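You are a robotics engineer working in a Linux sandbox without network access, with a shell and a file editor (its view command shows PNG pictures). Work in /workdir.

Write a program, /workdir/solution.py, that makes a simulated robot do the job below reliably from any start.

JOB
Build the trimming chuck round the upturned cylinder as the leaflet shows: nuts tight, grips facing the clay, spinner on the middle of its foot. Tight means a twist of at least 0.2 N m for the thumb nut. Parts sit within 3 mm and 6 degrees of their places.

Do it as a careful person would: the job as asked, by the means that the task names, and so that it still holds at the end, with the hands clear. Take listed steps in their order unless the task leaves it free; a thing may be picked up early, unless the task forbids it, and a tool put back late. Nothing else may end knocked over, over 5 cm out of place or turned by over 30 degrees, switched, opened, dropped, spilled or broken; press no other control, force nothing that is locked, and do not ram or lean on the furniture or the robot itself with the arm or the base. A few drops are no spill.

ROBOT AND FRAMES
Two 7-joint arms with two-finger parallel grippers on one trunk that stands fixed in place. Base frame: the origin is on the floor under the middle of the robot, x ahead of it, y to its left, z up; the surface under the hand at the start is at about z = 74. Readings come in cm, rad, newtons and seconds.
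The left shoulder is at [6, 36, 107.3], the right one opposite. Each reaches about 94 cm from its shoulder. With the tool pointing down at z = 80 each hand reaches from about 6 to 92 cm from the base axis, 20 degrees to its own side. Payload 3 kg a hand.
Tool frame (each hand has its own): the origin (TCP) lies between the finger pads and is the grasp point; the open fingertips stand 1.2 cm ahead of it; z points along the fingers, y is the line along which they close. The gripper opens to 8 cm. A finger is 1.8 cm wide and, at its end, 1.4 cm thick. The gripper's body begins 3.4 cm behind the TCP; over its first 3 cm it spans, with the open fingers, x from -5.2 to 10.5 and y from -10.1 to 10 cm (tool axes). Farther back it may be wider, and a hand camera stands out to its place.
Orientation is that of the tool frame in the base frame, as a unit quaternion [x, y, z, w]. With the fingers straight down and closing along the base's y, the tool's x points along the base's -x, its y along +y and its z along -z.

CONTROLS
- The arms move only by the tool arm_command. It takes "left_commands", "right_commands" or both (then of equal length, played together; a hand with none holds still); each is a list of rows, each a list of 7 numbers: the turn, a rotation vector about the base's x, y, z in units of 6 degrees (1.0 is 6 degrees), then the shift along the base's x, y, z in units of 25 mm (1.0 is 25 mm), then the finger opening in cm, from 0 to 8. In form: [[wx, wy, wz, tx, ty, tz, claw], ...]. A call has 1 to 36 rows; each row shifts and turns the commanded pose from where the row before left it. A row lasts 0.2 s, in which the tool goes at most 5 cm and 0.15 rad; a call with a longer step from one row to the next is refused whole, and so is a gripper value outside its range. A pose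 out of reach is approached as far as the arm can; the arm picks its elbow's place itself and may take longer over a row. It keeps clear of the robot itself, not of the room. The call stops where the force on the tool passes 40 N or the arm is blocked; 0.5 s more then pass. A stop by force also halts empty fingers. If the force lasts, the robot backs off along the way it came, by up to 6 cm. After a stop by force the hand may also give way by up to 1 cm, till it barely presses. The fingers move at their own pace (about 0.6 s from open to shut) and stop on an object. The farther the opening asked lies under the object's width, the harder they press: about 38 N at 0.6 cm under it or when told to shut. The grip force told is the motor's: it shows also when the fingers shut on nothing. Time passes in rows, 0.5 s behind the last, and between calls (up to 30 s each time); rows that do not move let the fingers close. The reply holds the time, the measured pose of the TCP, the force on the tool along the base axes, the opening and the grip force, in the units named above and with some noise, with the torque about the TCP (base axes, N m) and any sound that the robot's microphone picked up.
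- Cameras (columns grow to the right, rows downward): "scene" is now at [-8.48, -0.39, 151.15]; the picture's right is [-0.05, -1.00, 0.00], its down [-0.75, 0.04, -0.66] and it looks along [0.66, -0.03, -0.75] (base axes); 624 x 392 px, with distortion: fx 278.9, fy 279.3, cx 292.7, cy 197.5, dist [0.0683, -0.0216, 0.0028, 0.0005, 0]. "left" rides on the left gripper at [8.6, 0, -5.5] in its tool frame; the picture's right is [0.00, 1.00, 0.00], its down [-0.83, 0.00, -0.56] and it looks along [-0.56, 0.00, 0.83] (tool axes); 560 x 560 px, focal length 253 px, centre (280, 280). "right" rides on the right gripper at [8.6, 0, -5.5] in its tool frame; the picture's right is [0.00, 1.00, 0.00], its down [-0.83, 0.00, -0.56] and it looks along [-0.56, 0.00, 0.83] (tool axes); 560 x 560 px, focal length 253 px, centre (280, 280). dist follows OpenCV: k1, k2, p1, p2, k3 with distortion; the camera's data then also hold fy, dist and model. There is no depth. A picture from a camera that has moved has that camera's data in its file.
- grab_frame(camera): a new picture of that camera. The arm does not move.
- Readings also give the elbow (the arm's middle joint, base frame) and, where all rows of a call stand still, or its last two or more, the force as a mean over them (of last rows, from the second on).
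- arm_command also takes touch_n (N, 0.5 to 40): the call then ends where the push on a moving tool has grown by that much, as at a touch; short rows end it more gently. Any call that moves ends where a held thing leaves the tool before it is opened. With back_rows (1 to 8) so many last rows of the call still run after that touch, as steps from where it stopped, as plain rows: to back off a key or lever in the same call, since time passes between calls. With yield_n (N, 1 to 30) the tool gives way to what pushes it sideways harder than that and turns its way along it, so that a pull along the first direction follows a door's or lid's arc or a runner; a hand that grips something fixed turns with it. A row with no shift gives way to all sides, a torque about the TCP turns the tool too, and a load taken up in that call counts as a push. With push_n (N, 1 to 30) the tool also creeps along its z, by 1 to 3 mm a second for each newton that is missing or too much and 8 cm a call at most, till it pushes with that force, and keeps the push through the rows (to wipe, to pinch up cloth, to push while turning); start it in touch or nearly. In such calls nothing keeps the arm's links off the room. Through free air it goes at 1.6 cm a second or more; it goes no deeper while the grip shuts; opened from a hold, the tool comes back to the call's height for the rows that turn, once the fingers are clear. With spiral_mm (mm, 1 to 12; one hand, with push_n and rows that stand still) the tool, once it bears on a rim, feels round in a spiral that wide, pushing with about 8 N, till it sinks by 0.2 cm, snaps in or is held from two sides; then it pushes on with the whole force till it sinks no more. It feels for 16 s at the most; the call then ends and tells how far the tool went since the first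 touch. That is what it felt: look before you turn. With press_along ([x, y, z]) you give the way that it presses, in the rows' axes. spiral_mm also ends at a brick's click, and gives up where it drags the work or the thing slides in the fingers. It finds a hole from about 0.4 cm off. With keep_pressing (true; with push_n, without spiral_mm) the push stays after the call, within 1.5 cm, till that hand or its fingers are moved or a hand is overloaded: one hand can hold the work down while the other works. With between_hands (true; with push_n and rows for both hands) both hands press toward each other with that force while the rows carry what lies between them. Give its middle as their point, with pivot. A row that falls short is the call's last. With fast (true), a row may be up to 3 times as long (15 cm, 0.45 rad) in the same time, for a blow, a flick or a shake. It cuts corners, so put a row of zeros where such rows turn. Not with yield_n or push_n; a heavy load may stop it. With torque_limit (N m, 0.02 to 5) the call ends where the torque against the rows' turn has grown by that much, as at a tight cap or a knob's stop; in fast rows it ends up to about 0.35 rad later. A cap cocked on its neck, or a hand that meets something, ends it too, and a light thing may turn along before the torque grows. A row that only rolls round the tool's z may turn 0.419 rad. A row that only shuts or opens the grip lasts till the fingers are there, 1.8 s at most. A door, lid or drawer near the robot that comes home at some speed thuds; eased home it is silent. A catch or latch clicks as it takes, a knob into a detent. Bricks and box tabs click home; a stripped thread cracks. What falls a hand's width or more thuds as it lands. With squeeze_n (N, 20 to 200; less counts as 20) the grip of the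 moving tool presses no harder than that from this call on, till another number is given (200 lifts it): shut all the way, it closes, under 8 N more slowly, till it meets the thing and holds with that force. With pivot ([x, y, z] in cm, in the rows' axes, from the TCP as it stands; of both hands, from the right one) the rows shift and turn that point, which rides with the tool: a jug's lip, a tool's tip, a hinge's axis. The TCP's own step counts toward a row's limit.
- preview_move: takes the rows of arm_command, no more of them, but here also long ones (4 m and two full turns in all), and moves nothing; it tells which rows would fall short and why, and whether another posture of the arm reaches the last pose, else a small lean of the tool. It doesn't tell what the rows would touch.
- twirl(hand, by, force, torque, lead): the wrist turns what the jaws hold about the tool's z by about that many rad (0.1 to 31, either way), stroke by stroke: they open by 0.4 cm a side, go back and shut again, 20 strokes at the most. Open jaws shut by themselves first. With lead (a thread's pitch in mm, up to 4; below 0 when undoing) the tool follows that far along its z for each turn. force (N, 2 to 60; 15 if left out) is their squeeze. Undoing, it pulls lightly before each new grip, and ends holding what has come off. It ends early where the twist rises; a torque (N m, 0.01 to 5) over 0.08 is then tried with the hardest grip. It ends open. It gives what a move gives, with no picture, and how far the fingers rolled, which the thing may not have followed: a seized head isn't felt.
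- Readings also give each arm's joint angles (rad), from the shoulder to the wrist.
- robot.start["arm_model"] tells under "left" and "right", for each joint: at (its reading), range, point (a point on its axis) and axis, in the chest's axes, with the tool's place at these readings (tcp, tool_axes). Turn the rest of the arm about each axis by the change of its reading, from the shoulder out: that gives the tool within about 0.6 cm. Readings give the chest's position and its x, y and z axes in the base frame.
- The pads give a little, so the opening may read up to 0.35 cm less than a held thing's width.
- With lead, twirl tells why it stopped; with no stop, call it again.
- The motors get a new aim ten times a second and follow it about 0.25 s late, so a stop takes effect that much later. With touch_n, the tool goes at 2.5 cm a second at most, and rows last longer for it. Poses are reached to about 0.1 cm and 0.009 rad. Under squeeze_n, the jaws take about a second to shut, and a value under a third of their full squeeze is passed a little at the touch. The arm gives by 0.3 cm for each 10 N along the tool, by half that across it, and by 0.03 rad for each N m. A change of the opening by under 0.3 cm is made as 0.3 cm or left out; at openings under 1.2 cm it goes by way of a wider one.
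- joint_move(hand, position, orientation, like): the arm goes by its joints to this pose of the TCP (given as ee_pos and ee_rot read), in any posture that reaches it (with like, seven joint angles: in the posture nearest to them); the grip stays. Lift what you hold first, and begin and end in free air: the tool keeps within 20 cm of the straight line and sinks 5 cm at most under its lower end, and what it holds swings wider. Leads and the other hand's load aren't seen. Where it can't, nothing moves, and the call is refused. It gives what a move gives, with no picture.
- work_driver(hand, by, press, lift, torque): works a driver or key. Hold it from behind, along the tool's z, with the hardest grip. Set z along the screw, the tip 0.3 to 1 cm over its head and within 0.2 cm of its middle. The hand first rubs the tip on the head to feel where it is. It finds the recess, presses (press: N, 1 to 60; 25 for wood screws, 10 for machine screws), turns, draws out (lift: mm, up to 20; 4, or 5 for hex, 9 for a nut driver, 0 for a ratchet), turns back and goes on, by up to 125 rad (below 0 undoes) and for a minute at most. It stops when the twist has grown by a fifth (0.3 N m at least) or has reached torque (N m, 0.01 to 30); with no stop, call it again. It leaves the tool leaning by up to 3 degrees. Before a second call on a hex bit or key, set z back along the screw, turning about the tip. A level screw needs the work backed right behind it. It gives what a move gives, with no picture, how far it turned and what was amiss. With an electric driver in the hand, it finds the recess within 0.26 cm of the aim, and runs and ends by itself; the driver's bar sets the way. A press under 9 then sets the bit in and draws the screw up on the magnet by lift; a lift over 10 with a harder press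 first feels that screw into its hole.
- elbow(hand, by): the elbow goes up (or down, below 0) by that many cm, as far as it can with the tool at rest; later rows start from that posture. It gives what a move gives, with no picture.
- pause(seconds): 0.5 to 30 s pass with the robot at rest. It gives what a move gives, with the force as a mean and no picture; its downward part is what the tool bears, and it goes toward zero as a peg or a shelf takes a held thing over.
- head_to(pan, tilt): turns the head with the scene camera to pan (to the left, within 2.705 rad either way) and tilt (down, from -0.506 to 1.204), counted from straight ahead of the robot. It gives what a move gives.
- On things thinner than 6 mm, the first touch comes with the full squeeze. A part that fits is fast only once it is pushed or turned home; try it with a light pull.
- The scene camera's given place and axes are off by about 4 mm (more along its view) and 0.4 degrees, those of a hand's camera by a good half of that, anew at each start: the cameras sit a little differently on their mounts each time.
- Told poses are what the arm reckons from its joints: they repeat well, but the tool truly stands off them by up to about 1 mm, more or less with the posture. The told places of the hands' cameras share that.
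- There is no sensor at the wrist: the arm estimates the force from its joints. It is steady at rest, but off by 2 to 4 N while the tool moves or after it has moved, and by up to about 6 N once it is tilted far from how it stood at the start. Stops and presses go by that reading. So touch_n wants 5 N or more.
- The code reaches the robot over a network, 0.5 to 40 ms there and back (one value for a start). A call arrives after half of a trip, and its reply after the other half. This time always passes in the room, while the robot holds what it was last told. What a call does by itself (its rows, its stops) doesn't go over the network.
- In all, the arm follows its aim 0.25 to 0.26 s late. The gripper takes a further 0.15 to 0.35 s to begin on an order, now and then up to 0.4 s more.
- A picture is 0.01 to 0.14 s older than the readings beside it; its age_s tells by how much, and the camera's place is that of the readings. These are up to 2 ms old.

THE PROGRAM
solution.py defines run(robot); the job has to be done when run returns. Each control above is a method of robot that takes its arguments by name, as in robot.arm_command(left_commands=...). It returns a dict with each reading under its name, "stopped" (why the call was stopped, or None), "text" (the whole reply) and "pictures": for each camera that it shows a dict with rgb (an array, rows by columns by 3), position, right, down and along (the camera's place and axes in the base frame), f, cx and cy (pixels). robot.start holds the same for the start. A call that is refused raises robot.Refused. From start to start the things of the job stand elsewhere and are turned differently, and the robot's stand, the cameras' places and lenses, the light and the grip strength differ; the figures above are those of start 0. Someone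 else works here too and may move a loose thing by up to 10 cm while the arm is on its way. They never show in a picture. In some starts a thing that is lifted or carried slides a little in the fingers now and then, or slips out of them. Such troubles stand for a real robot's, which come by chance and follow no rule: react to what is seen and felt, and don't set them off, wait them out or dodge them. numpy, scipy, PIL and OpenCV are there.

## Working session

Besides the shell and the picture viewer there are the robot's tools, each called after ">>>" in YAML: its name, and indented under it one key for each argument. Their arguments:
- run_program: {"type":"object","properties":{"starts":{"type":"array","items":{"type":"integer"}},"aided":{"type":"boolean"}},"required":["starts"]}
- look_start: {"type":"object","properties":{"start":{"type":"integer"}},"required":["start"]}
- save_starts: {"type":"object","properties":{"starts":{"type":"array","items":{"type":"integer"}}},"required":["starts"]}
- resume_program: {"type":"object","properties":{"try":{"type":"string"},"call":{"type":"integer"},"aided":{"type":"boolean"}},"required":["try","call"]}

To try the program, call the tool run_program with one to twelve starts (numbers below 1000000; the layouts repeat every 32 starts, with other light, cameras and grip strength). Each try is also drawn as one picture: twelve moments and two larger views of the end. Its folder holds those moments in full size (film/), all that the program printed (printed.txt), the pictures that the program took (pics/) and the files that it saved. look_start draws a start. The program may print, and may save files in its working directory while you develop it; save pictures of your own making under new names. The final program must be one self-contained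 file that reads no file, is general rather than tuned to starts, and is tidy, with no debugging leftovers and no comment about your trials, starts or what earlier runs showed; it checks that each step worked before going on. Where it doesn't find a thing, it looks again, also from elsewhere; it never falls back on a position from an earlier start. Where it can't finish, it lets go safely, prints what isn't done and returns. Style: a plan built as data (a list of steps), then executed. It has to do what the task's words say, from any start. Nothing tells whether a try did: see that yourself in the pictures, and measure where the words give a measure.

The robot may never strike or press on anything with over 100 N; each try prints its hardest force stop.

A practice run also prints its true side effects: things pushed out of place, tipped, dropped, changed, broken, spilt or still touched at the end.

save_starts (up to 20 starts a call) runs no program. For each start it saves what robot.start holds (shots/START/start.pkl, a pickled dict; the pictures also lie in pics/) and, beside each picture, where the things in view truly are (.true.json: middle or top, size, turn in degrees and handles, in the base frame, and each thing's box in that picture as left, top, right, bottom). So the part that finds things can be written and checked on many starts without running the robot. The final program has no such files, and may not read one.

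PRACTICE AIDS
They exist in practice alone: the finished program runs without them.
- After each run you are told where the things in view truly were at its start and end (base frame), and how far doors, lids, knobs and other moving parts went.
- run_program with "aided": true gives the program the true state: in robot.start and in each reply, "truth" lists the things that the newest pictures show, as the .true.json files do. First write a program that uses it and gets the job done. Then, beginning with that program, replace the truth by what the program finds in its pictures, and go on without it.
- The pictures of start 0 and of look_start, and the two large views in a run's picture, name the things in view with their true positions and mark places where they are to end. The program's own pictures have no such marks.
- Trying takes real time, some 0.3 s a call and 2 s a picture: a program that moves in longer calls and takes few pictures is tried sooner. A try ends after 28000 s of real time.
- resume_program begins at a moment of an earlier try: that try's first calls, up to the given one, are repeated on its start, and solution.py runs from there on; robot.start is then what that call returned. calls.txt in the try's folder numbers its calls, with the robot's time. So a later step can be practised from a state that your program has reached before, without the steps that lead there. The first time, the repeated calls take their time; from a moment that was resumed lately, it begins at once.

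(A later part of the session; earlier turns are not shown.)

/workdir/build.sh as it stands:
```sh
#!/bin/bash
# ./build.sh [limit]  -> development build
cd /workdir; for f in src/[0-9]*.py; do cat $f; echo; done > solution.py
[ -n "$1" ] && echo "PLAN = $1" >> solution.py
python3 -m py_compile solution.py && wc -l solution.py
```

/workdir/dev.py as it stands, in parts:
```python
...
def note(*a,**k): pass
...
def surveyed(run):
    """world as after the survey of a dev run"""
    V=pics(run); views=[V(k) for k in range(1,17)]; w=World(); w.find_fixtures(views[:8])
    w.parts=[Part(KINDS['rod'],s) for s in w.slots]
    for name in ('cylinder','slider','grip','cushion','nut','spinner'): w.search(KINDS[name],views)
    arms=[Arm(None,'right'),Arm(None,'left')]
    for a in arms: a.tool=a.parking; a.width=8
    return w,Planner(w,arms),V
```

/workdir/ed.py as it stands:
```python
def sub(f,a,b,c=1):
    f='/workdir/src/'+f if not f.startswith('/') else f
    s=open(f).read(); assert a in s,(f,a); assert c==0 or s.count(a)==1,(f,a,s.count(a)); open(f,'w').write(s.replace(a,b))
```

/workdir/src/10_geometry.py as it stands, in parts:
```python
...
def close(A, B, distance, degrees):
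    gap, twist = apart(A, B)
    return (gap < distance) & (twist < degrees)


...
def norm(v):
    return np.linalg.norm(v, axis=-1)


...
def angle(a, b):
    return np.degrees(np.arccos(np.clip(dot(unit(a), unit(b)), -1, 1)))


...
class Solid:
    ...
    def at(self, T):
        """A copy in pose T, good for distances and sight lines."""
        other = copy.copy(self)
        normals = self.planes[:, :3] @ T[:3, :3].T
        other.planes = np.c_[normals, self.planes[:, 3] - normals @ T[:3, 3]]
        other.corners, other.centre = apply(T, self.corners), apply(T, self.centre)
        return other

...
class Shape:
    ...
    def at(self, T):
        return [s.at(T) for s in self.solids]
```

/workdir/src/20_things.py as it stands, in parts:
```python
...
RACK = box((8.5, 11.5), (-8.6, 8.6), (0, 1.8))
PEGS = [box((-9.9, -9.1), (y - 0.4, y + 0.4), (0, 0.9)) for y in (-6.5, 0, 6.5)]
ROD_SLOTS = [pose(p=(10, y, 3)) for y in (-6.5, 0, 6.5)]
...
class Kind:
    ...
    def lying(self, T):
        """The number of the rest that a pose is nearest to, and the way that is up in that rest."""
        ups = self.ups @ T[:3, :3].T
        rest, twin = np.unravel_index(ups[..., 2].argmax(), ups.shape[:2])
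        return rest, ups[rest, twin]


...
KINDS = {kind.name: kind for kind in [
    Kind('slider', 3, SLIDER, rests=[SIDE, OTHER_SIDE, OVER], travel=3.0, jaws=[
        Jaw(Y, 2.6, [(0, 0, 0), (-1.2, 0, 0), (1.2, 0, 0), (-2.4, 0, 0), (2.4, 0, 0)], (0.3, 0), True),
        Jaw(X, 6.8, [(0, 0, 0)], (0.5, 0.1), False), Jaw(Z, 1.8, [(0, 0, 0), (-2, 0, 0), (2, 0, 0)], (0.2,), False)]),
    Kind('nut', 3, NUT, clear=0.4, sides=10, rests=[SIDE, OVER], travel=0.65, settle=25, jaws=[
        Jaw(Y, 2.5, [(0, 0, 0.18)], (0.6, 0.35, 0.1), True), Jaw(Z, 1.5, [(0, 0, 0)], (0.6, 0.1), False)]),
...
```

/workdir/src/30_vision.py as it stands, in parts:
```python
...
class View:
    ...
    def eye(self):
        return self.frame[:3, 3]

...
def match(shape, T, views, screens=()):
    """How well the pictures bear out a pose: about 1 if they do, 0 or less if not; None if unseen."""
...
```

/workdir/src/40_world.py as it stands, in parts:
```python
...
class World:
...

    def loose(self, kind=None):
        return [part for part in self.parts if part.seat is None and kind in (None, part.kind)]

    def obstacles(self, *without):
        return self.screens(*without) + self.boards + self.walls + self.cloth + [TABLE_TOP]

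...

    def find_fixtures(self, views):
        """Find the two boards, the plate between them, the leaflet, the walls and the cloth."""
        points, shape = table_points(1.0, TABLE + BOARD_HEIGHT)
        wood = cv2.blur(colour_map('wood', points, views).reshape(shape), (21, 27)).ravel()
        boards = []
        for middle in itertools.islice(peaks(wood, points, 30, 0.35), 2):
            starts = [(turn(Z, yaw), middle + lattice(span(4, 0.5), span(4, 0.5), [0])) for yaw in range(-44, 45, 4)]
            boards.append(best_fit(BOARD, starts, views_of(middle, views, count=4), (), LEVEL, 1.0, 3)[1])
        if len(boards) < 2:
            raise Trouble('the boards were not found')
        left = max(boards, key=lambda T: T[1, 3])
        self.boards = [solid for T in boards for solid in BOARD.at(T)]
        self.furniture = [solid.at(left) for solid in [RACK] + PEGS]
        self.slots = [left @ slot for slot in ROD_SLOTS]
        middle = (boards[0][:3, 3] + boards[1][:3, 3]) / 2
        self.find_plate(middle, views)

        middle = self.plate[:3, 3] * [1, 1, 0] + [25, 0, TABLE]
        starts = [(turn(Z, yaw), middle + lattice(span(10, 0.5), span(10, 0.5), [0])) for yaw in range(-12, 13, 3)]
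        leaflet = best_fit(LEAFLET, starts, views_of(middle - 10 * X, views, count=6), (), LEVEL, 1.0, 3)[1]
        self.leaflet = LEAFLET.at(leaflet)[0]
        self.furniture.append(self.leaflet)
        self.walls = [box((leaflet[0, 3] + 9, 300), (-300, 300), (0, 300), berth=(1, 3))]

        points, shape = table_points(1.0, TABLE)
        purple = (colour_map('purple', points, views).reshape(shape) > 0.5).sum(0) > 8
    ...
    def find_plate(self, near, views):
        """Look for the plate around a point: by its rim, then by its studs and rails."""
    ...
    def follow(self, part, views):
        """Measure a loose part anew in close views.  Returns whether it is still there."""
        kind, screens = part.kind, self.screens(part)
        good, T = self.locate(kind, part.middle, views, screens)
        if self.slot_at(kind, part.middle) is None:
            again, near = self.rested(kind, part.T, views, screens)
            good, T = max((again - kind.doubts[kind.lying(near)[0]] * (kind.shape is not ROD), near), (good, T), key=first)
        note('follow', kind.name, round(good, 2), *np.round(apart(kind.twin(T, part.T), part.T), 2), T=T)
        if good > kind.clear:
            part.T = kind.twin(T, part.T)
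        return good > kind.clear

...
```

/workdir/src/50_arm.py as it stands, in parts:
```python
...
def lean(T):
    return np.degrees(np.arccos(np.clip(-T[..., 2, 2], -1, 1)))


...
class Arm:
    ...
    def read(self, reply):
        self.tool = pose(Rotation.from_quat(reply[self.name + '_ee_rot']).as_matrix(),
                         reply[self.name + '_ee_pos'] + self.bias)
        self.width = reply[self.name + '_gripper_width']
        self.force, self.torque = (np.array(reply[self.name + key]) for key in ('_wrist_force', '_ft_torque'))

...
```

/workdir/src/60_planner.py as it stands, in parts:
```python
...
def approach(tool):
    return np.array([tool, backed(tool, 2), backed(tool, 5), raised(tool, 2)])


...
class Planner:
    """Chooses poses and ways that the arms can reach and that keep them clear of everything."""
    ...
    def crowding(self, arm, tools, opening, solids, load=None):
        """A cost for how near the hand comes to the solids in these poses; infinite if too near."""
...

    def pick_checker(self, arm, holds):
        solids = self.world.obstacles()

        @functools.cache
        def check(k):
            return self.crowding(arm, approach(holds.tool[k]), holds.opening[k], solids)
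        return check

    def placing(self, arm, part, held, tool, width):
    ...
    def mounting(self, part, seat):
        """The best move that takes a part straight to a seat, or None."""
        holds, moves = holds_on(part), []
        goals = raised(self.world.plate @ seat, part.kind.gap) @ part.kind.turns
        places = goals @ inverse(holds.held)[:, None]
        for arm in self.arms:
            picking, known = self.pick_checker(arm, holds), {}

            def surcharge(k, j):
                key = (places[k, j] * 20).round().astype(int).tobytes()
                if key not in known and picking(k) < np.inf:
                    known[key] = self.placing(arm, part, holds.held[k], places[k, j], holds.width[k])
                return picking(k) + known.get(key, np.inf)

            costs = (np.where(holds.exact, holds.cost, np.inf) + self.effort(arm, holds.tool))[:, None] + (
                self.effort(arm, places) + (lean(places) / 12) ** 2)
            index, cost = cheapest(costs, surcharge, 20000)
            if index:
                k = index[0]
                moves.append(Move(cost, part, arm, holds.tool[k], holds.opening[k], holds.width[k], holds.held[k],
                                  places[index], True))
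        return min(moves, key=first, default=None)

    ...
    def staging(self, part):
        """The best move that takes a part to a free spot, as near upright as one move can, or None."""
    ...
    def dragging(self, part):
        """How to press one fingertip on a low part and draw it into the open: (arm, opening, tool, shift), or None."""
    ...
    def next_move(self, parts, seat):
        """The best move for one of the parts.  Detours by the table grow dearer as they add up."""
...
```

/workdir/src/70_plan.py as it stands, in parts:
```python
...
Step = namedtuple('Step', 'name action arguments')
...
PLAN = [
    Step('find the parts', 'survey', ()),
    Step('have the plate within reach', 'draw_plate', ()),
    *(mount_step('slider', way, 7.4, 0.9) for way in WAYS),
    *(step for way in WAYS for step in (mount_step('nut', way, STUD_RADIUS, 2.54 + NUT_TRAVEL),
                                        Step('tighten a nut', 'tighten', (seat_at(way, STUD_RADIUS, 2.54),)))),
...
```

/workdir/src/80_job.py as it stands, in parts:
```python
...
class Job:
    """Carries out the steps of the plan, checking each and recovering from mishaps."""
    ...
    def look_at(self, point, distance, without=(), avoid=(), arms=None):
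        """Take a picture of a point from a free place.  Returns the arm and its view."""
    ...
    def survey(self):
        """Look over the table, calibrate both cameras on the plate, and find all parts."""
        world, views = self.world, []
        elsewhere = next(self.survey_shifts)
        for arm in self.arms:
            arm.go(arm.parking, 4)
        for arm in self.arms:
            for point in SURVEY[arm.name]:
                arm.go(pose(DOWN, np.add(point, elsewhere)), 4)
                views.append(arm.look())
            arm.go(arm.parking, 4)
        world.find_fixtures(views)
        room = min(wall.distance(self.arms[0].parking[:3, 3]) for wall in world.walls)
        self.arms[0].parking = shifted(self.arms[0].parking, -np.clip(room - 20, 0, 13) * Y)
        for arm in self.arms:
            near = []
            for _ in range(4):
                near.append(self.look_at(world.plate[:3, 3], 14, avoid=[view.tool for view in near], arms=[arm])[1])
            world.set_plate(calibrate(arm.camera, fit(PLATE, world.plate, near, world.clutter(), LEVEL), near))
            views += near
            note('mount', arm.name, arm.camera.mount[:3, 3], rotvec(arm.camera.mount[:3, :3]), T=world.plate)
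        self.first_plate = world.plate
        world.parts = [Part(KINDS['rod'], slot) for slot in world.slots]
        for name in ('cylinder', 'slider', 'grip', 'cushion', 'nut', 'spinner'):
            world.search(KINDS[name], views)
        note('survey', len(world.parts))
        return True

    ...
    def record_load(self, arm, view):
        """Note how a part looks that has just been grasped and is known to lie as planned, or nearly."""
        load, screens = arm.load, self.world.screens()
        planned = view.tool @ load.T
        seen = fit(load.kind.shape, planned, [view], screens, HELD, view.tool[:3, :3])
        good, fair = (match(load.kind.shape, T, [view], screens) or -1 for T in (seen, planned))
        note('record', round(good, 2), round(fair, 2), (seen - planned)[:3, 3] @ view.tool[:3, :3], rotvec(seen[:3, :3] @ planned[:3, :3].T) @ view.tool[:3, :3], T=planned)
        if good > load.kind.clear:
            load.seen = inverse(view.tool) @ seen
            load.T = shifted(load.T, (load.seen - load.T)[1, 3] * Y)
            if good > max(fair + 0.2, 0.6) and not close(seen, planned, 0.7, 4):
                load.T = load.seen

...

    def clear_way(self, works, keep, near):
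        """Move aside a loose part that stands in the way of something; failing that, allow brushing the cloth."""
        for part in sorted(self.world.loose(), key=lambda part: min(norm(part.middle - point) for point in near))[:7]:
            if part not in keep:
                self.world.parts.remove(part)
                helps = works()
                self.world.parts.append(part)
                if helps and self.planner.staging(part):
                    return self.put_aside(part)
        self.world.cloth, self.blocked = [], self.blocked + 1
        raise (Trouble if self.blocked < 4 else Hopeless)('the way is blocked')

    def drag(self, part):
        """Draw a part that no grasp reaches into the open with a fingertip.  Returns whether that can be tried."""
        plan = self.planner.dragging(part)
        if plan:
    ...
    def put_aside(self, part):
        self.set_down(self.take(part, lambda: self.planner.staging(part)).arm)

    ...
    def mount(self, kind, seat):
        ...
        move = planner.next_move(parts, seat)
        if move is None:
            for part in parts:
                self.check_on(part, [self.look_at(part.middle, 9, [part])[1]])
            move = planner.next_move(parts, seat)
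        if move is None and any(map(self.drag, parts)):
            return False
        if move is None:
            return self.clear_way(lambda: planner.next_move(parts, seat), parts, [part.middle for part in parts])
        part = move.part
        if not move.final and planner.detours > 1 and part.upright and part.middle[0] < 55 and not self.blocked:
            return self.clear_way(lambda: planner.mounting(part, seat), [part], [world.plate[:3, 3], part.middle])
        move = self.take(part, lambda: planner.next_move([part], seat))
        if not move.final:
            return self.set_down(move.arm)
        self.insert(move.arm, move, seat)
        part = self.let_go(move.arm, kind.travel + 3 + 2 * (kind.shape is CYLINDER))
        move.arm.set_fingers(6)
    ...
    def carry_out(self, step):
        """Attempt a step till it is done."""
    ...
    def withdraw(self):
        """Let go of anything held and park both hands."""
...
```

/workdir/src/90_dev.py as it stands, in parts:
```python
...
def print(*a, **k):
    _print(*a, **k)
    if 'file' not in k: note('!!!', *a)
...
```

View /workdir/v/a.png

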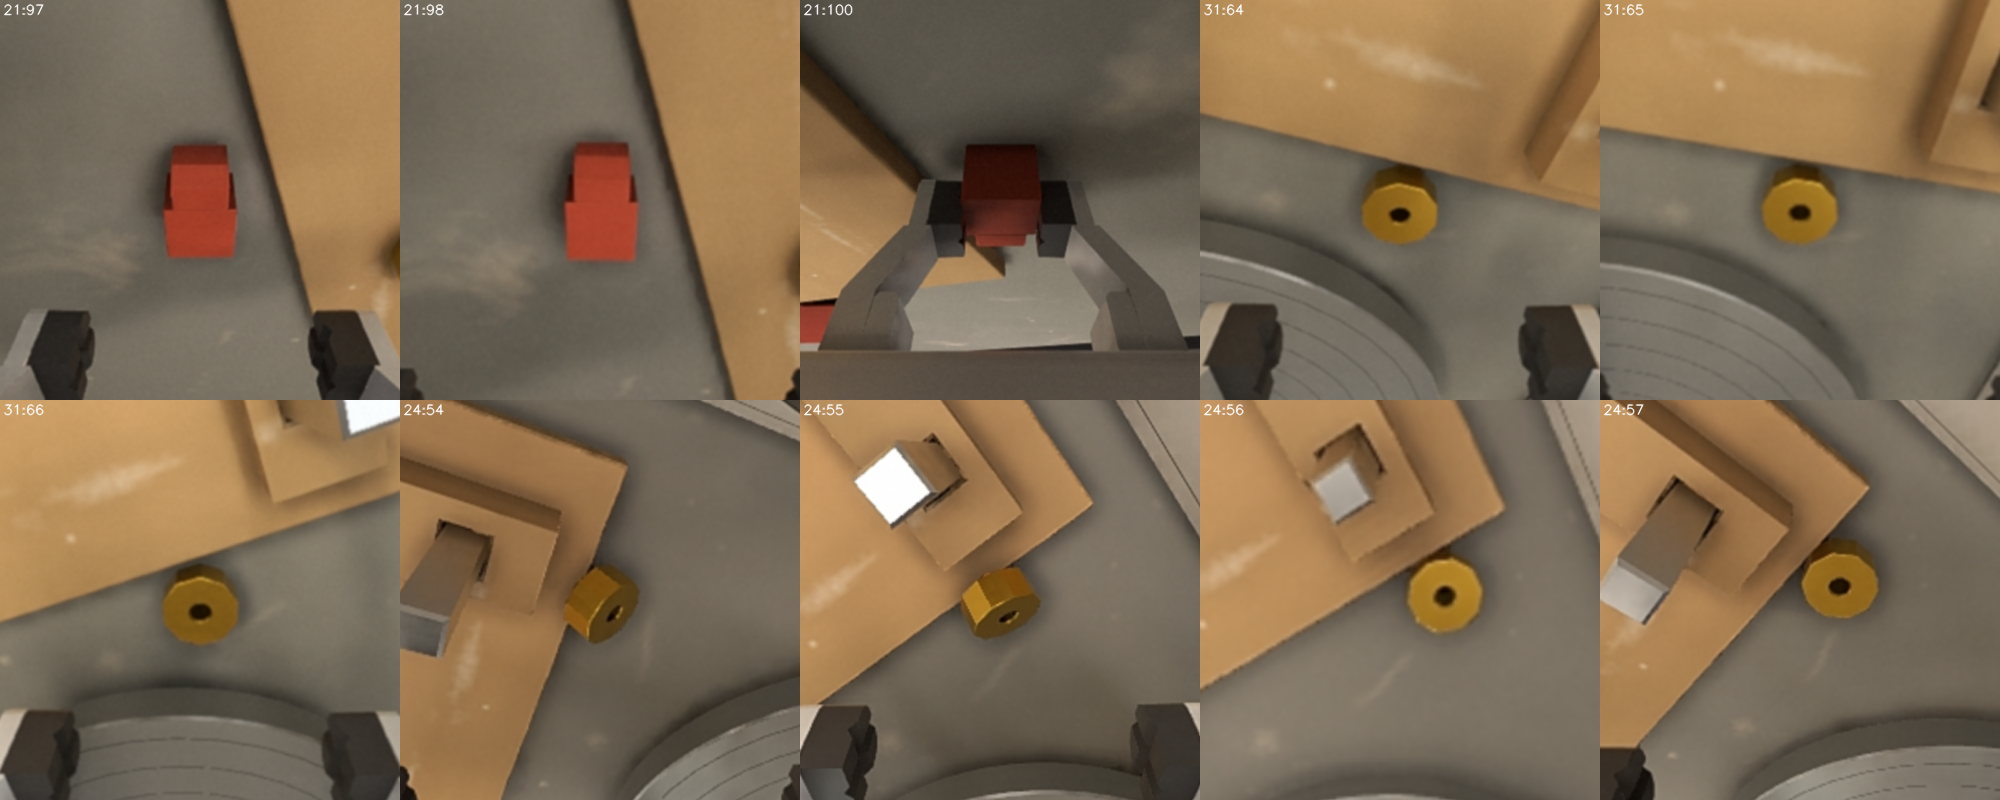

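```bash
cd /workdir && cat > p1.py <<'E'
from ed import sub
sub('40_world.py','''    def find_fixtures(self, views):
        """Find the two boards, the plate between them, the leaflet, the walls and the cloth."""
        points''','''    def find_boards(self, views):
        """Find the two boards and the rack on the left one.  Returns the point between them."""
        points''')
sub('40_world.py','''        self.furniture = [solid.at(left) for solid in [RACK] + PEGS]
        self.slots = [left @ slot for slot in ROD_SLOTS]
        middle = (boards[0][:3, 3] + boards[1][:3, 3]) / 2
        self.find_plate(middle, views)

        middle''','''        self.furniture = [solid.at(left) for solid in [RACK] + PEGS] + [self.leaflet] * bool(self.leaflet)
        self.slots = [left @ slot for slot in ROD_SLOTS]
        return (boards[0][:3, 3] + boards[1][:3, 3]) / 2

    def find_fixtures(self, views):
        """Find the boards, the plate between them, the leaflet, the walls and the cloth."""
        self.leaflet = None
        self.find_plate(self.find_boards(views), views)
        middle''')
sub('80_job.py','''        self.first_plate = world.plate
''','''        world.find_boards(views)
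        self.first_plate = world.plate
''')
sub('40_world.py','''        note('follow', kind.name''','''        latest = match(kind.shape, T, views[-1:], screens)
        good = good if latest is None else min(good, latest + 0.25)
        note('follow', kind.name''')
sub('40_world.py','''    def loose(self, kind=None):''','''    @contextlib.contextmanager
    def lacking(self, parts):
        """The table as it would be without some parts."""
        everything, self.parts = self.parts, [part for part in self.parts if part not in parts]
        yield
        self.parts = everything

    def loose(self, kind=None):''')
s=open('src/80_job.py').read()
a=s.index('    def clear_way('); b=s.index('        self.world.cloth, self.blocked')
s=s[:a]+'''    def clear_way(self, works, keep, near):
        """Move aside one of the loose parts that stand in the way of something; failing that, allow brushing the cloth."""
        def works_without(parts):
            with self.world.lacking(parts):
                return works()

        blockers = sorted((part for part in self.world.loose() if part not in keep),
                          key=lambda part: min(norm(part.middle - point) for point in near))[:7]
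        if works_without(blockers):
            for part in blockers[::-1]:
                if works_without([other for other in blockers if other is not part]):
                    blockers.remove(part)
            for part in filter(self.planner.staging, blockers):
                return self.put_aside(part)
'''+s[b:]
open('src/80_job.py','w').write(s)
sub('80_job.py','''            return self.clear_way(lambda: planner.next_move(parts, seat), parts, [part.middle for part in parts])
''','''            return self.clear_way(lambda: any(map(planner.staging, parts)) or any(map(planner.dragging, parts)),
                                  parts, [part.middle for part in parts])
''')
sub('80_job.py','good > max(fair + 0.2, 0.6)','good > max(fair + 0.2, 0.68)')
sub('60_planner.py','''    def pick_checker(self, arm, holds):
        solids = self.world.obstacles()

        @functools.cache
        def check(k):
            return self.crowding(arm, approach(holds.tool[k]), holds.opening[k], solids)
        return check
''','''    def pick_checker(self, arm, part, holds):
        """A function that tells the crowding of a hold, on the way to it and while the fingers close."""
        solids, others = self.world.obstacles(), self.world.obstacles(part)

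        @functools.cache
        def check(k):
            cost = self.crowding(arm, approach(holds.tool[k]), holds.opening[k], solids)
            return cost if cost == np.inf else cost + 0.2 * self.crowding(arm, [holds.tool[k]], holds.width[k], others)
        return check
''')
s=open('src/60_planner.py').read().replace('self.pick_checker(arm, holds)','self.pick_checker(arm, part, holds)'); open('src/60_planner.py','w').write(s)
E
python3 p1.py; sed -i 's/w.find_fixtures(views\[:8\])/w.find_fixtures(views[:8]); w.find_boards(views)/' dev.py; cat > y3.py <<'E'
exec(open('dev.py').read())
w,pl,V=surveyed('025_start27')
nut=max(w.loose(KINDS['nut']),key=lambda p:p.middle[0])
w.parts=[p for p in w.parts if p.kind.name not in('slider','nut') or p is nut]
rods=w.loose(KINDS['rod'])
for n in range(1,4):
  for c in itertools.combinations(rods,n):
    with w.lacking(c):
        t=time.time(); m=pl.staging(nut); d=pl.dragging(nut); print([round(p.middle[1]) for p in c], m and (round(m.cost,1),round(lean(m.pick))), d and (round(lean(d[2])),d[3]),round(time.time()-t))
E
python3 y3.py
```

```text
[33] None None 5
[40] None (33, array([-2.25,  3.9 ,  0.  ])) 4
[46] None (29, array([-0.43,  2.46,  0.  ])) 5
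[33, 40] None (33, array([-2.25,  3.9 ,  0.  ])) 5
[33, 46] None (29, array([-0.43,  2.46,  0.  ])) 4
[40, 46] (np.float64(16.4), 48) (33, array([-2.25,  3.9 ,  0.  ])) 4
[33, 40, 46] (np.float64(16.4), 48) (33, array([-2.25,  3.9 ,  0.  ])) 4
```

```bash
cd /workdir && cat > flip_exp.txt <<'E'
PLAN
_rc = Planner.release_costs
_FLIP = [False]
def _release_costs(self, kind, held):
    pitches, cost, left = _rc(self, kind, held)
    return (pitches, cost + 20 * (2 - 2 * left), 2 - left) if _FLIP[0] else (pitches, cost, left)
Planner.release_costs = _release_costs
def _flip(self, name, _):
    _FLIP[0] = True
    kind = KINDS[name]; doubts = kind.doubts
    part = min(self.world.loose(kind), key=lambda p: (p.upright, norm(p.middle - [55, 0, 75])))
    note('flip', name, kind.lying(part.T)[0], T=part.T)
    if angle(part.T[:3, 2], Z) > 150:
        self.look_at(part.middle, 9, [part]); _FLIP[0] = False
        return True
    self.put_aside(part)
def _right(self, name, _):
    parts = [p for p in self.world.loose(KINDS[name]) if not p.upright]
    for p in self.world.loose(KINDS[name]): note('have', name, p.kind.lying(p.T)[0], T=p.T)
    if not parts: return True
    self.put_aside(parts[0])
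def _forget(self):
    self.world.parts = []
    return True
Job.flip, Job.right, Job.forget = _flip, _right, _forget
def _plan(self):
    y = self.world.plate[1, 3]
    return {2: ['slider'], 17: ['nut'], 20: ['grip'], 11: ['spinner'], -7: ['slider', 'nut'], -1: ['grip', 'spinner']}[min((2, 17, 20, 11, -7, -1), key=lambda v: abs(v - y))]
def _run(robot):
    job = Job(robot)
    try:
        job.carry_out(PLAN[0]); names = _plan(job)
        for n in names: job.carry_out(Step('flip ' + n, 'flip', (n, np.eye(4))))
        job.carry_out(Step('forget', 'forget', ())); job.carry_out(PLAN[0])
        for n in names: job.carry_out(Step('right ' + n, 'right', (n, np.eye(4))))
    except Hopeless as e: print('Stopped', e)
    job.withdraw()
E
./build.sh "$(cat flip_exp.txt)"
```

```text
1943 solution.py
```

>>> run_program:
  starts: [5,6,11,12]
  aided: true

```text
start 5: the program ran to its end; ended at 499 s after 210 calls; force stops 0; side effects: none; picture: runs/026_start5/film.png
truly, at the start (base frame, cm): chuck plate middle [65.3, 2.0, 76.6], turned -85.0 degrees; chuck slider middle [54.9, 40.7, 75.7], turned 99.0 degrees; chuck rod middle [76.0, 36.0, 77.9], turned -90.0 degrees; rubber grip middle [59.4, -31.4, 75.9], turned -105.0 degrees; chuck slider middle [66.0, 29.5, 75.8], turned 0.0 degrees; chuck rod middle [76.0, 29.5, 77.9], turned -90.0 degrees; rubber grip middle [58.2, -15.5, 75.9], turned -75.0 degrees; chuck slider middle [76.5, 46.8, 74.9], turned 83.0 degrees; chuck rod middle [76.0, 23.0, 77.9], turned -90.0 degrees; rubber grip middle [75.6, -32.7, 75.9], turned -76.0 degrees; rim cushion middle [46.8, -18.5, 74.5], turned -91.0 degrees; leather-hard cylinder middle [70.8, -17.1, 79.1], turned 142.0 degrees; trimming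 spinner middle [66.5, -28.5, 75.6], turned -90.0 degrees; thumb nut middle [68.8, 41.5, 75.2], turned -91.0 degrees; thumb nut middle [44.9, 30.6, 74.7], turned 148.0 degrees; thumb nut middle [85.9, 37.2, 74.7], turned 108.0 degrees
truly, at the end (base frame, cm): chuck plate middle [65.3, 2.0, 76.6], turned -85.0 degrees; chuck slider middle [54.9, 40.7, 75.7], turned 99.0 degrees; chuck rod middle [76.0, 36.0, 77.9], turned -90.0 degrees; rubber grip middle [59.4, -31.4, 75.9], turned -105.0 degrees; chuck slider middle [40.3, 3.8, 74.9], turned 62.0 degrees; chuck rod middle [76.0, 29.5, 77.9], turned -90.0 degrees; rubber grip middle [58.2, -15.5, 75.9], turned -75.0 degrees; chuck slider middle [76.5, 46.8, 74.9], turned 83.0 degrees; chuck rod middle [76.0, 23.0, 77.9], turned -90.0 degrees; rubber grip middle [75.6, -32.7, 75.9], turned -76.0 degrees; rim cushion middle [46.8, -18.5, 74.5], turned -91.0 degrees; leather-hard cylinder middle [70.8, -17.1, 79.1], turned 142.0 degrees; trimming spinner middle [66.5, -28.5, 75.6], turned -90.0 degrees; thumb nut middle [68.8, 41.5, 75.2], turned -91.0 degrees; thumb nut middle [44.9, 30.6, 74.7], turned 148.0 degrees; thumb nut middle [85.9, 37.2, 74.7], turned 108.0 degrees
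flip slider: the fingers did not close on the slider as they should
flip slider: the fingers did not close on the slider as they should
flip slider: the fingers did not close on the slider as they should
flip slider: the fingers did not close on the slider as they should
flip slider: the slider is not where it was
flip slider: the fingers did not close on the slider as they should
flip slider: the fingers did not close on the slider as they should
t 499 calls 210 pics 55 real 648 cpu 166 elbow -46.8

start 6: the program ran to its end; ended at 356 s after 154 calls; force stops 0; side effects: none; picture: runs/026_start6/film.png
truly, at the start (base frame, cm): chuck plate middle [64.4, 16.5, 76.6], turned -88.0 degrees; chuck slider middle [67.3, 50.6, 75.8], turned 167.0 degrees; chuck rod middle [76.0, 51.0, 77.9], turned -90.0 degrees; rubber grip middle [47.9, -22.4, 75.0], turned -8.0 degrees; chuck slider middle [66.0, 44.5, 75.8], turned 0.0 degrees; chuck rod middle [76.0, 44.5, 77.9], turned -90.0 degrees; rubber grip middle [73.0, -25.9, 75.0], turned -144.0 degrees; chuck slider middle [48.5, 35.4, 74.9], turned -7.0 degrees; chuck rod middle [76.0, 38.0, 77.9], turned -90.0 degrees; rubber grip middle [80.6, -16.4, 75.6], turned 139.0 degrees; rim cushion middle [41.8, -5.8, 74.5], turned 36.0 degrees; leather-hard cylinder middle [64.8, -3.6, 79.1], turned -163.0 degrees; trimming spinner middle [66.5, -13.5, 75.6], turned -90.0 degrees; thumb nut middle [67.2, 31.6, 74.7], turned -101.0 degrees; thumb nut middle [74.5, 60.0, 74.7], turned 25.0 degrees; thumb nut middle [45.9, 30.7, 74.7], turned 75.0 degrees
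truly, at the end (base frame, cm): chuck plate middle [64.4, 16.5, 76.6], turned -88.0 degrees; chuck slider middle [67.3, 50.6, 75.8], turned 167.0 degrees; chuck rod middle [76.0, 51.0, 77.9], turned -90.0 degrees; rubber grip middle [47.9, -22.4, 75.0], turned -8.0 degrees; chuck slider middle [66.0, 44.5, 75.8], turned 0.0 degrees; chuck rod middle [76.0, 44.5, 77.9], turned -90.0 degrees; rubber grip middle [73.0, -25.9, 75.0], turned -144.0 degrees; chuck slider middle [48.5, 35.4, 74.9], turned -7.0 degrees; chuck rod middle [76.0, 38.0, 77.9], turned -90.0 degrees; rubber grip middle [80.6, -16.4, 75.6], turned 139.0 degrees; rim cushion middle [41.8, -5.8, 74.5], turned 36.0 degrees; leather-hard cylinder middle [64.8, -3.6, 79.1], turned -163.0 degrees; trimming spinner middle [66.5, -13.5, 75.6], turned -90.0 degrees; thumb nut middle [67.2, 31.6, 74.7], turned -101.0 degrees; thumb nut middle [74.5, 60.0, 74.7], turned 25.0 degrees; thumb nut middle [40.2, 8.4, 74.7], turned -48.0 degrees
t 356 calls 154 pics 45 real 496 cpu 109 elbow -40.9

start 11: the program ran to its end; ended at 398 s after 167 calls; force stops 0; side effects: none; picture: runs/026_start11/film.png
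truly, at the start (base frame, cm): chuck plate middle [70.2, 20.5, 76.6], turned -89.0 degrees; chuck slider middle [67.6, 57.1, 75.5], turned 71.0 degrees; chuck rod middle [81.0, 51.0, 77.9], turned -90.0 degrees; rubber grip middle [78.2, 1.5, 75.9], turned -146.0 degrees; chuck slider middle [71.0, 44.5, 75.8], turned 0.0 degrees; chuck rod middle [81.0, 44.5, 77.9], turned -90.0 degrees; rubber grip middle [60.3, -15.3, 75.9], turned 1.0 degrees; chuck slider middle [72.1, 36.3, 75.8], turned 162.0 degrees; chuck rod middle [81.0, 38.0, 77.9], turned -90.0 degrees; rubber grip middle [52.3, -1.6, 75.0], turned 103.0 degrees; rim cushion middle [81.7, -8.3, 75.4], turned -161.0 degrees; leather-hard cylinder middle [80.3, -17.4, 79.1], turned -91.0 degrees; trimming spinner middle [71.5, -13.5, 75.6], turned -90.0 degrees; thumb nut middle [51.5, 30.6, 74.7], turned 83.0 degrees; thumb nut middle [62.8, 47.3, 75.6], turned 5.0 degrees; thumb nut middle [50.6, 57.3, 74.7], turned 170.0 degrees
truly, at the end (base frame, cm): chuck plate middle [70.2, 20.5, 76.6], turned -89.0 degrees; chuck slider middle [67.6, 57.1, 75.5], turned 71.0 degrees; chuck rod middle [81.0, 51.0, 77.9], turned -90.0 degrees; rubber grip middle [78.2, 1.5, 75.9], turned -146.0 degrees; chuck slider middle [71.0, 44.5, 75.8], turned 0.0 degrees; chuck rod middle [81.0, 44.5, 77.9], turned -90.0 degrees; rubber grip middle [60.3, -15.3, 75.9], turned 1.0 degrees; chuck slider middle [72.1, 36.3, 75.8], turned 162.0 degrees; chuck rod middle [81.0, 38.0, 77.9], turned -90.0 degrees; rubber grip middle [40.0, 4.4, 75.0], turned 149.0 degrees; rim cushion middle [81.7, -8.3, 75.4], turned -161.0 degrees; leather-hard cylinder middle [80.3, -17.4, 79.1], turned -91.0 degrees; trimming spinner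 middle [71.5, -13.5, 75.6], turned -90.0 degrees; thumb nut middle [51.5, 30.6, 74.7], turned 83.0 degrees; thumb nut middle [62.8, 47.3, 75.6], turned 5.0 degrees; thumb nut middle [50.6, 57.3, 74.7], turned 170.0 degrees
find the parts: the right arm did not get there: stopped in row 7 (right hand): the arm was blocked (forearm on something outside); the commanded pose is now the measured one
find the parts: the right arm did not get there: stopped in row 2 (right hand): the arm was blocked (forearm on something outside); the commanded pose is now the measured one
find the parts: the right arm did not get there: stopped in row 2 (right hand): the arm was blocked (forearm on something outside); the commanded pose is now the measured one
find the parts: the right arm did not get there: stopped in row 2 (right hand): the arm was blocked; the commanded pose is now the measured one
t 398 calls 167 pics 47 real 571 cpu 144 elbow -42.0

start 12: the program ran to its end; ended at 320 s after 121 calls; force stops 0; side effects: none; picture: runs/026_start12/film.png
truly, at the start (base frame, cm): chuck plate middle [67.9, 11.2, 76.6], turned -94.0 degrees; chuck slider middle [84.8, 48.3, 74.9], turned 89.0 degrees; chuck rod middle [76.0, 46.0, 77.9], turned -90.0 degrees; rubber grip middle [52.1, 14.6, 75.0], turned -91.0 degrees; chuck slider middle [66.0, 39.5, 75.8], turned 0.0 degrees; chuck rod middle [76.0, 39.5, 77.9], turned -90.0 degrees; rubber grip middle [62.1, -14.1, 75.9], turned -92.0 degrees; chuck slider middle [76.3, 58.2, 74.9], turned -167.0 degrees; chuck rod middle [76.0, 33.0, 77.9], turned -90.0 degrees; rubber grip middle [65.9, -6.4, 75.9], turned -43.0 degrees; rim cushion middle [62.6, -26.3, 75.0], turned -81.0 degrees; leather-hard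 cylinder middle [74.5, -30.5, 76.7], turned -176.0 degrees; trimming spinner middle [66.5, -18.5, 75.6], turned -90.0 degrees; thumb nut middle [59.2, 26.9, 74.7], turned 32.0 degrees; thumb nut middle [70.0, 31.1, 75.6], turned 82.0 degrees; thumb nut middle [60.7, 55.7, 74.7], turned 47.0 degrees
truly, at the end (base frame, cm): chuck plate middle [67.9, 11.2, 76.6], turned -94.0 degrees; chuck slider middle [84.8, 48.3, 74.9], turned 89.0 degrees; chuck rod middle [76.0, 46.0, 77.9], turned -90.0 degrees; rubber grip middle [52.1, 14.6, 75.0], turned -91.0 degrees; chuck slider middle [66.0, 39.5, 75.8], turned 0.0 degrees; chuck rod middle [76.0, 39.5, 77.9], turned -90.0 degrees; rubber grip middle [62.1, -14.1, 75.9], turned -92.0 degrees; chuck slider middle [76.3, 58.2, 74.9], turned -167.0 degrees; chuck rod middle [76.0, 33.0, 77.9], turned -90.0 degrees; rubber grip middle [65.9, -6.4, 75.9], turned -43.0 degrees; rim cushion middle [62.6, -26.3, 75.0], turned -81.0 degrees; leather-hard cylinder middle [74.5, -30.5, 76.7], turned -176.0 degrees; trimming spinner middle [40.5, 4.5, 74.7], turned 118.0 degrees; thumb nut middle [59.2, 26.9, 74.7], turned 32.0 degrees; thumb nut middle [70.0, 31.1, 75.6], turned 82.0 degrees; thumb nut middle [60.7, 55.7, 74.7], turned 47.0 degrees
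t 320 calls 121 pics 41 real 443 cpu 111 elbow -42.6
```

```bash
cd /workdir; ls; ls runs | tail -20; cat flip_exp.txt; cat lg.sh; wc -l src/*.py
```

```text
__pycache__
base.py
build.sh
c1.py
c2.py
c3.py
dev.py
drag_exp.txt
ed.py
flip_exp.txt
lg.sh
m1.py
m2.py
m3.py
mont.py
mounts.pkl
p1.py
pics
planner_fishing.bak
q5.npy
runs
shots
solution.py
src
start0
t1.py
t10.py
t11.py
t12.py
t13.py
t14.py
t15.py
t16.py
t2.py
t3.py
t4.py
t5.py
t6.py
t7.py
t8.py
t9.py
tab.py
u1.py
u2.py
u3.py
u4.py
u5.py
u6.py
u7.py
u8.py
u9.py
v
w1.py
w2.py
w3.py
w4.py
w5.py
w6.py
w7.py
w8.py
x1.py
x2.py
x3.py
x4.py
x5.py
y1.py
y10.py
y11.py
y2.py
y3.py
y4.py
y5.py
y6.py
y7.py
y8.py
y9.py
023_start19
024_start15
024_start16
024_start7
025_start20
025_start21
025_start22
025_start23
025_start24
025_start25
025_start26
025_start27
025_start28
025_start29
025_start30
025_start31
026_start11
026_start12
026_start5
026_start6
PLAN
_rc = Planner.release_costs
_FLIP = [False]
def _release_costs(self, kind, held):
    pitches, cost, left = _rc(self, kind, held)
    return (pitches, cost + 20 * (2 - 2 * left), 2 - left) if _FLIP[0] else (pitches, cost, left)
Planner.release_costs = _release_costs
def _flip(self, name, _):
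    _FLIP[0] = True
    kind = KINDS[name]; doubts = kind.doubts
    part = min(self.world.loose(kind), key=lambda p: (p.upright, norm(p.middle - [55, 0, 75])))
    note('flip', name, kind.lying(part.T)[0], T=part.T)
    if angle(part.T[:3, 2], Z) > 150:
        self.look_at(part.middle, 9, [part]); _FLIP[0] = False
        return True
    self.put_aside(part)
def _right(self, name, _):
    parts = [p for p in self.world.loose(KINDS[name]) if not p.upright]
    for p in self.world.loose(KINDS[name]): note('have', name, p.kind.lying(p.T)[0], T=p.T)
    if not parts: return True
    self.put_aside(parts[0])
def _forget(self):
    self.world.parts = []
    return True
Job.flip, Job.right, Job.forget = _flip, _right, _forget
def _plan(self):
    y = self.world.plate[1, 3]
    return {2: ['slider'], 17: ['nut'], 20: ['grip'], 11: ['spinner'], -7: ['slider', 'nut'], -1: ['grip', 'spinner']}[min((2, 17, 20, 11, -7, -1), key=lambda v: abs(v - y))]
def _run(robot):
    job = Job(robot)
    try:
        job.carry_out(PLAN[0]); names = _plan(job)
        for n in names: job.carry_out(Step('flip ' + n, 'flip', (n, np.eye(4))))
        job.carry_out(Step('forget', 'forget', ())); job.carry_out(PLAN[0])
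        for n in names: job.carry_out(Step('right ' + n, 'right', (n, np.eye(4))))
    except Hopeless as e: print('Stopped', e)
    job.withdraw()
#!/bin/bash
# lg.sh run pattern_from [n]
grep -v ' stroke ' runs/$1/log.txt | sed 's/; the commanded pose is now the measured one//; s/| true //; s/  */ /g; s/\[ /[/g' | awk -v p="$2" -v n=${3:-40} 'index($0,p){f=1} f&&c++<n' | cut -c1-170
  205 src/10_geometry.py
  119 src/20_things.py
  285 src/30_vision.py
  290 src/40_world.py
  129 src/50_arm.py
  299 src/60_planner.py
   28 src/70_plan.py
  497 src/80_job.py
   45 src/90_dev.py
 1897 total
```

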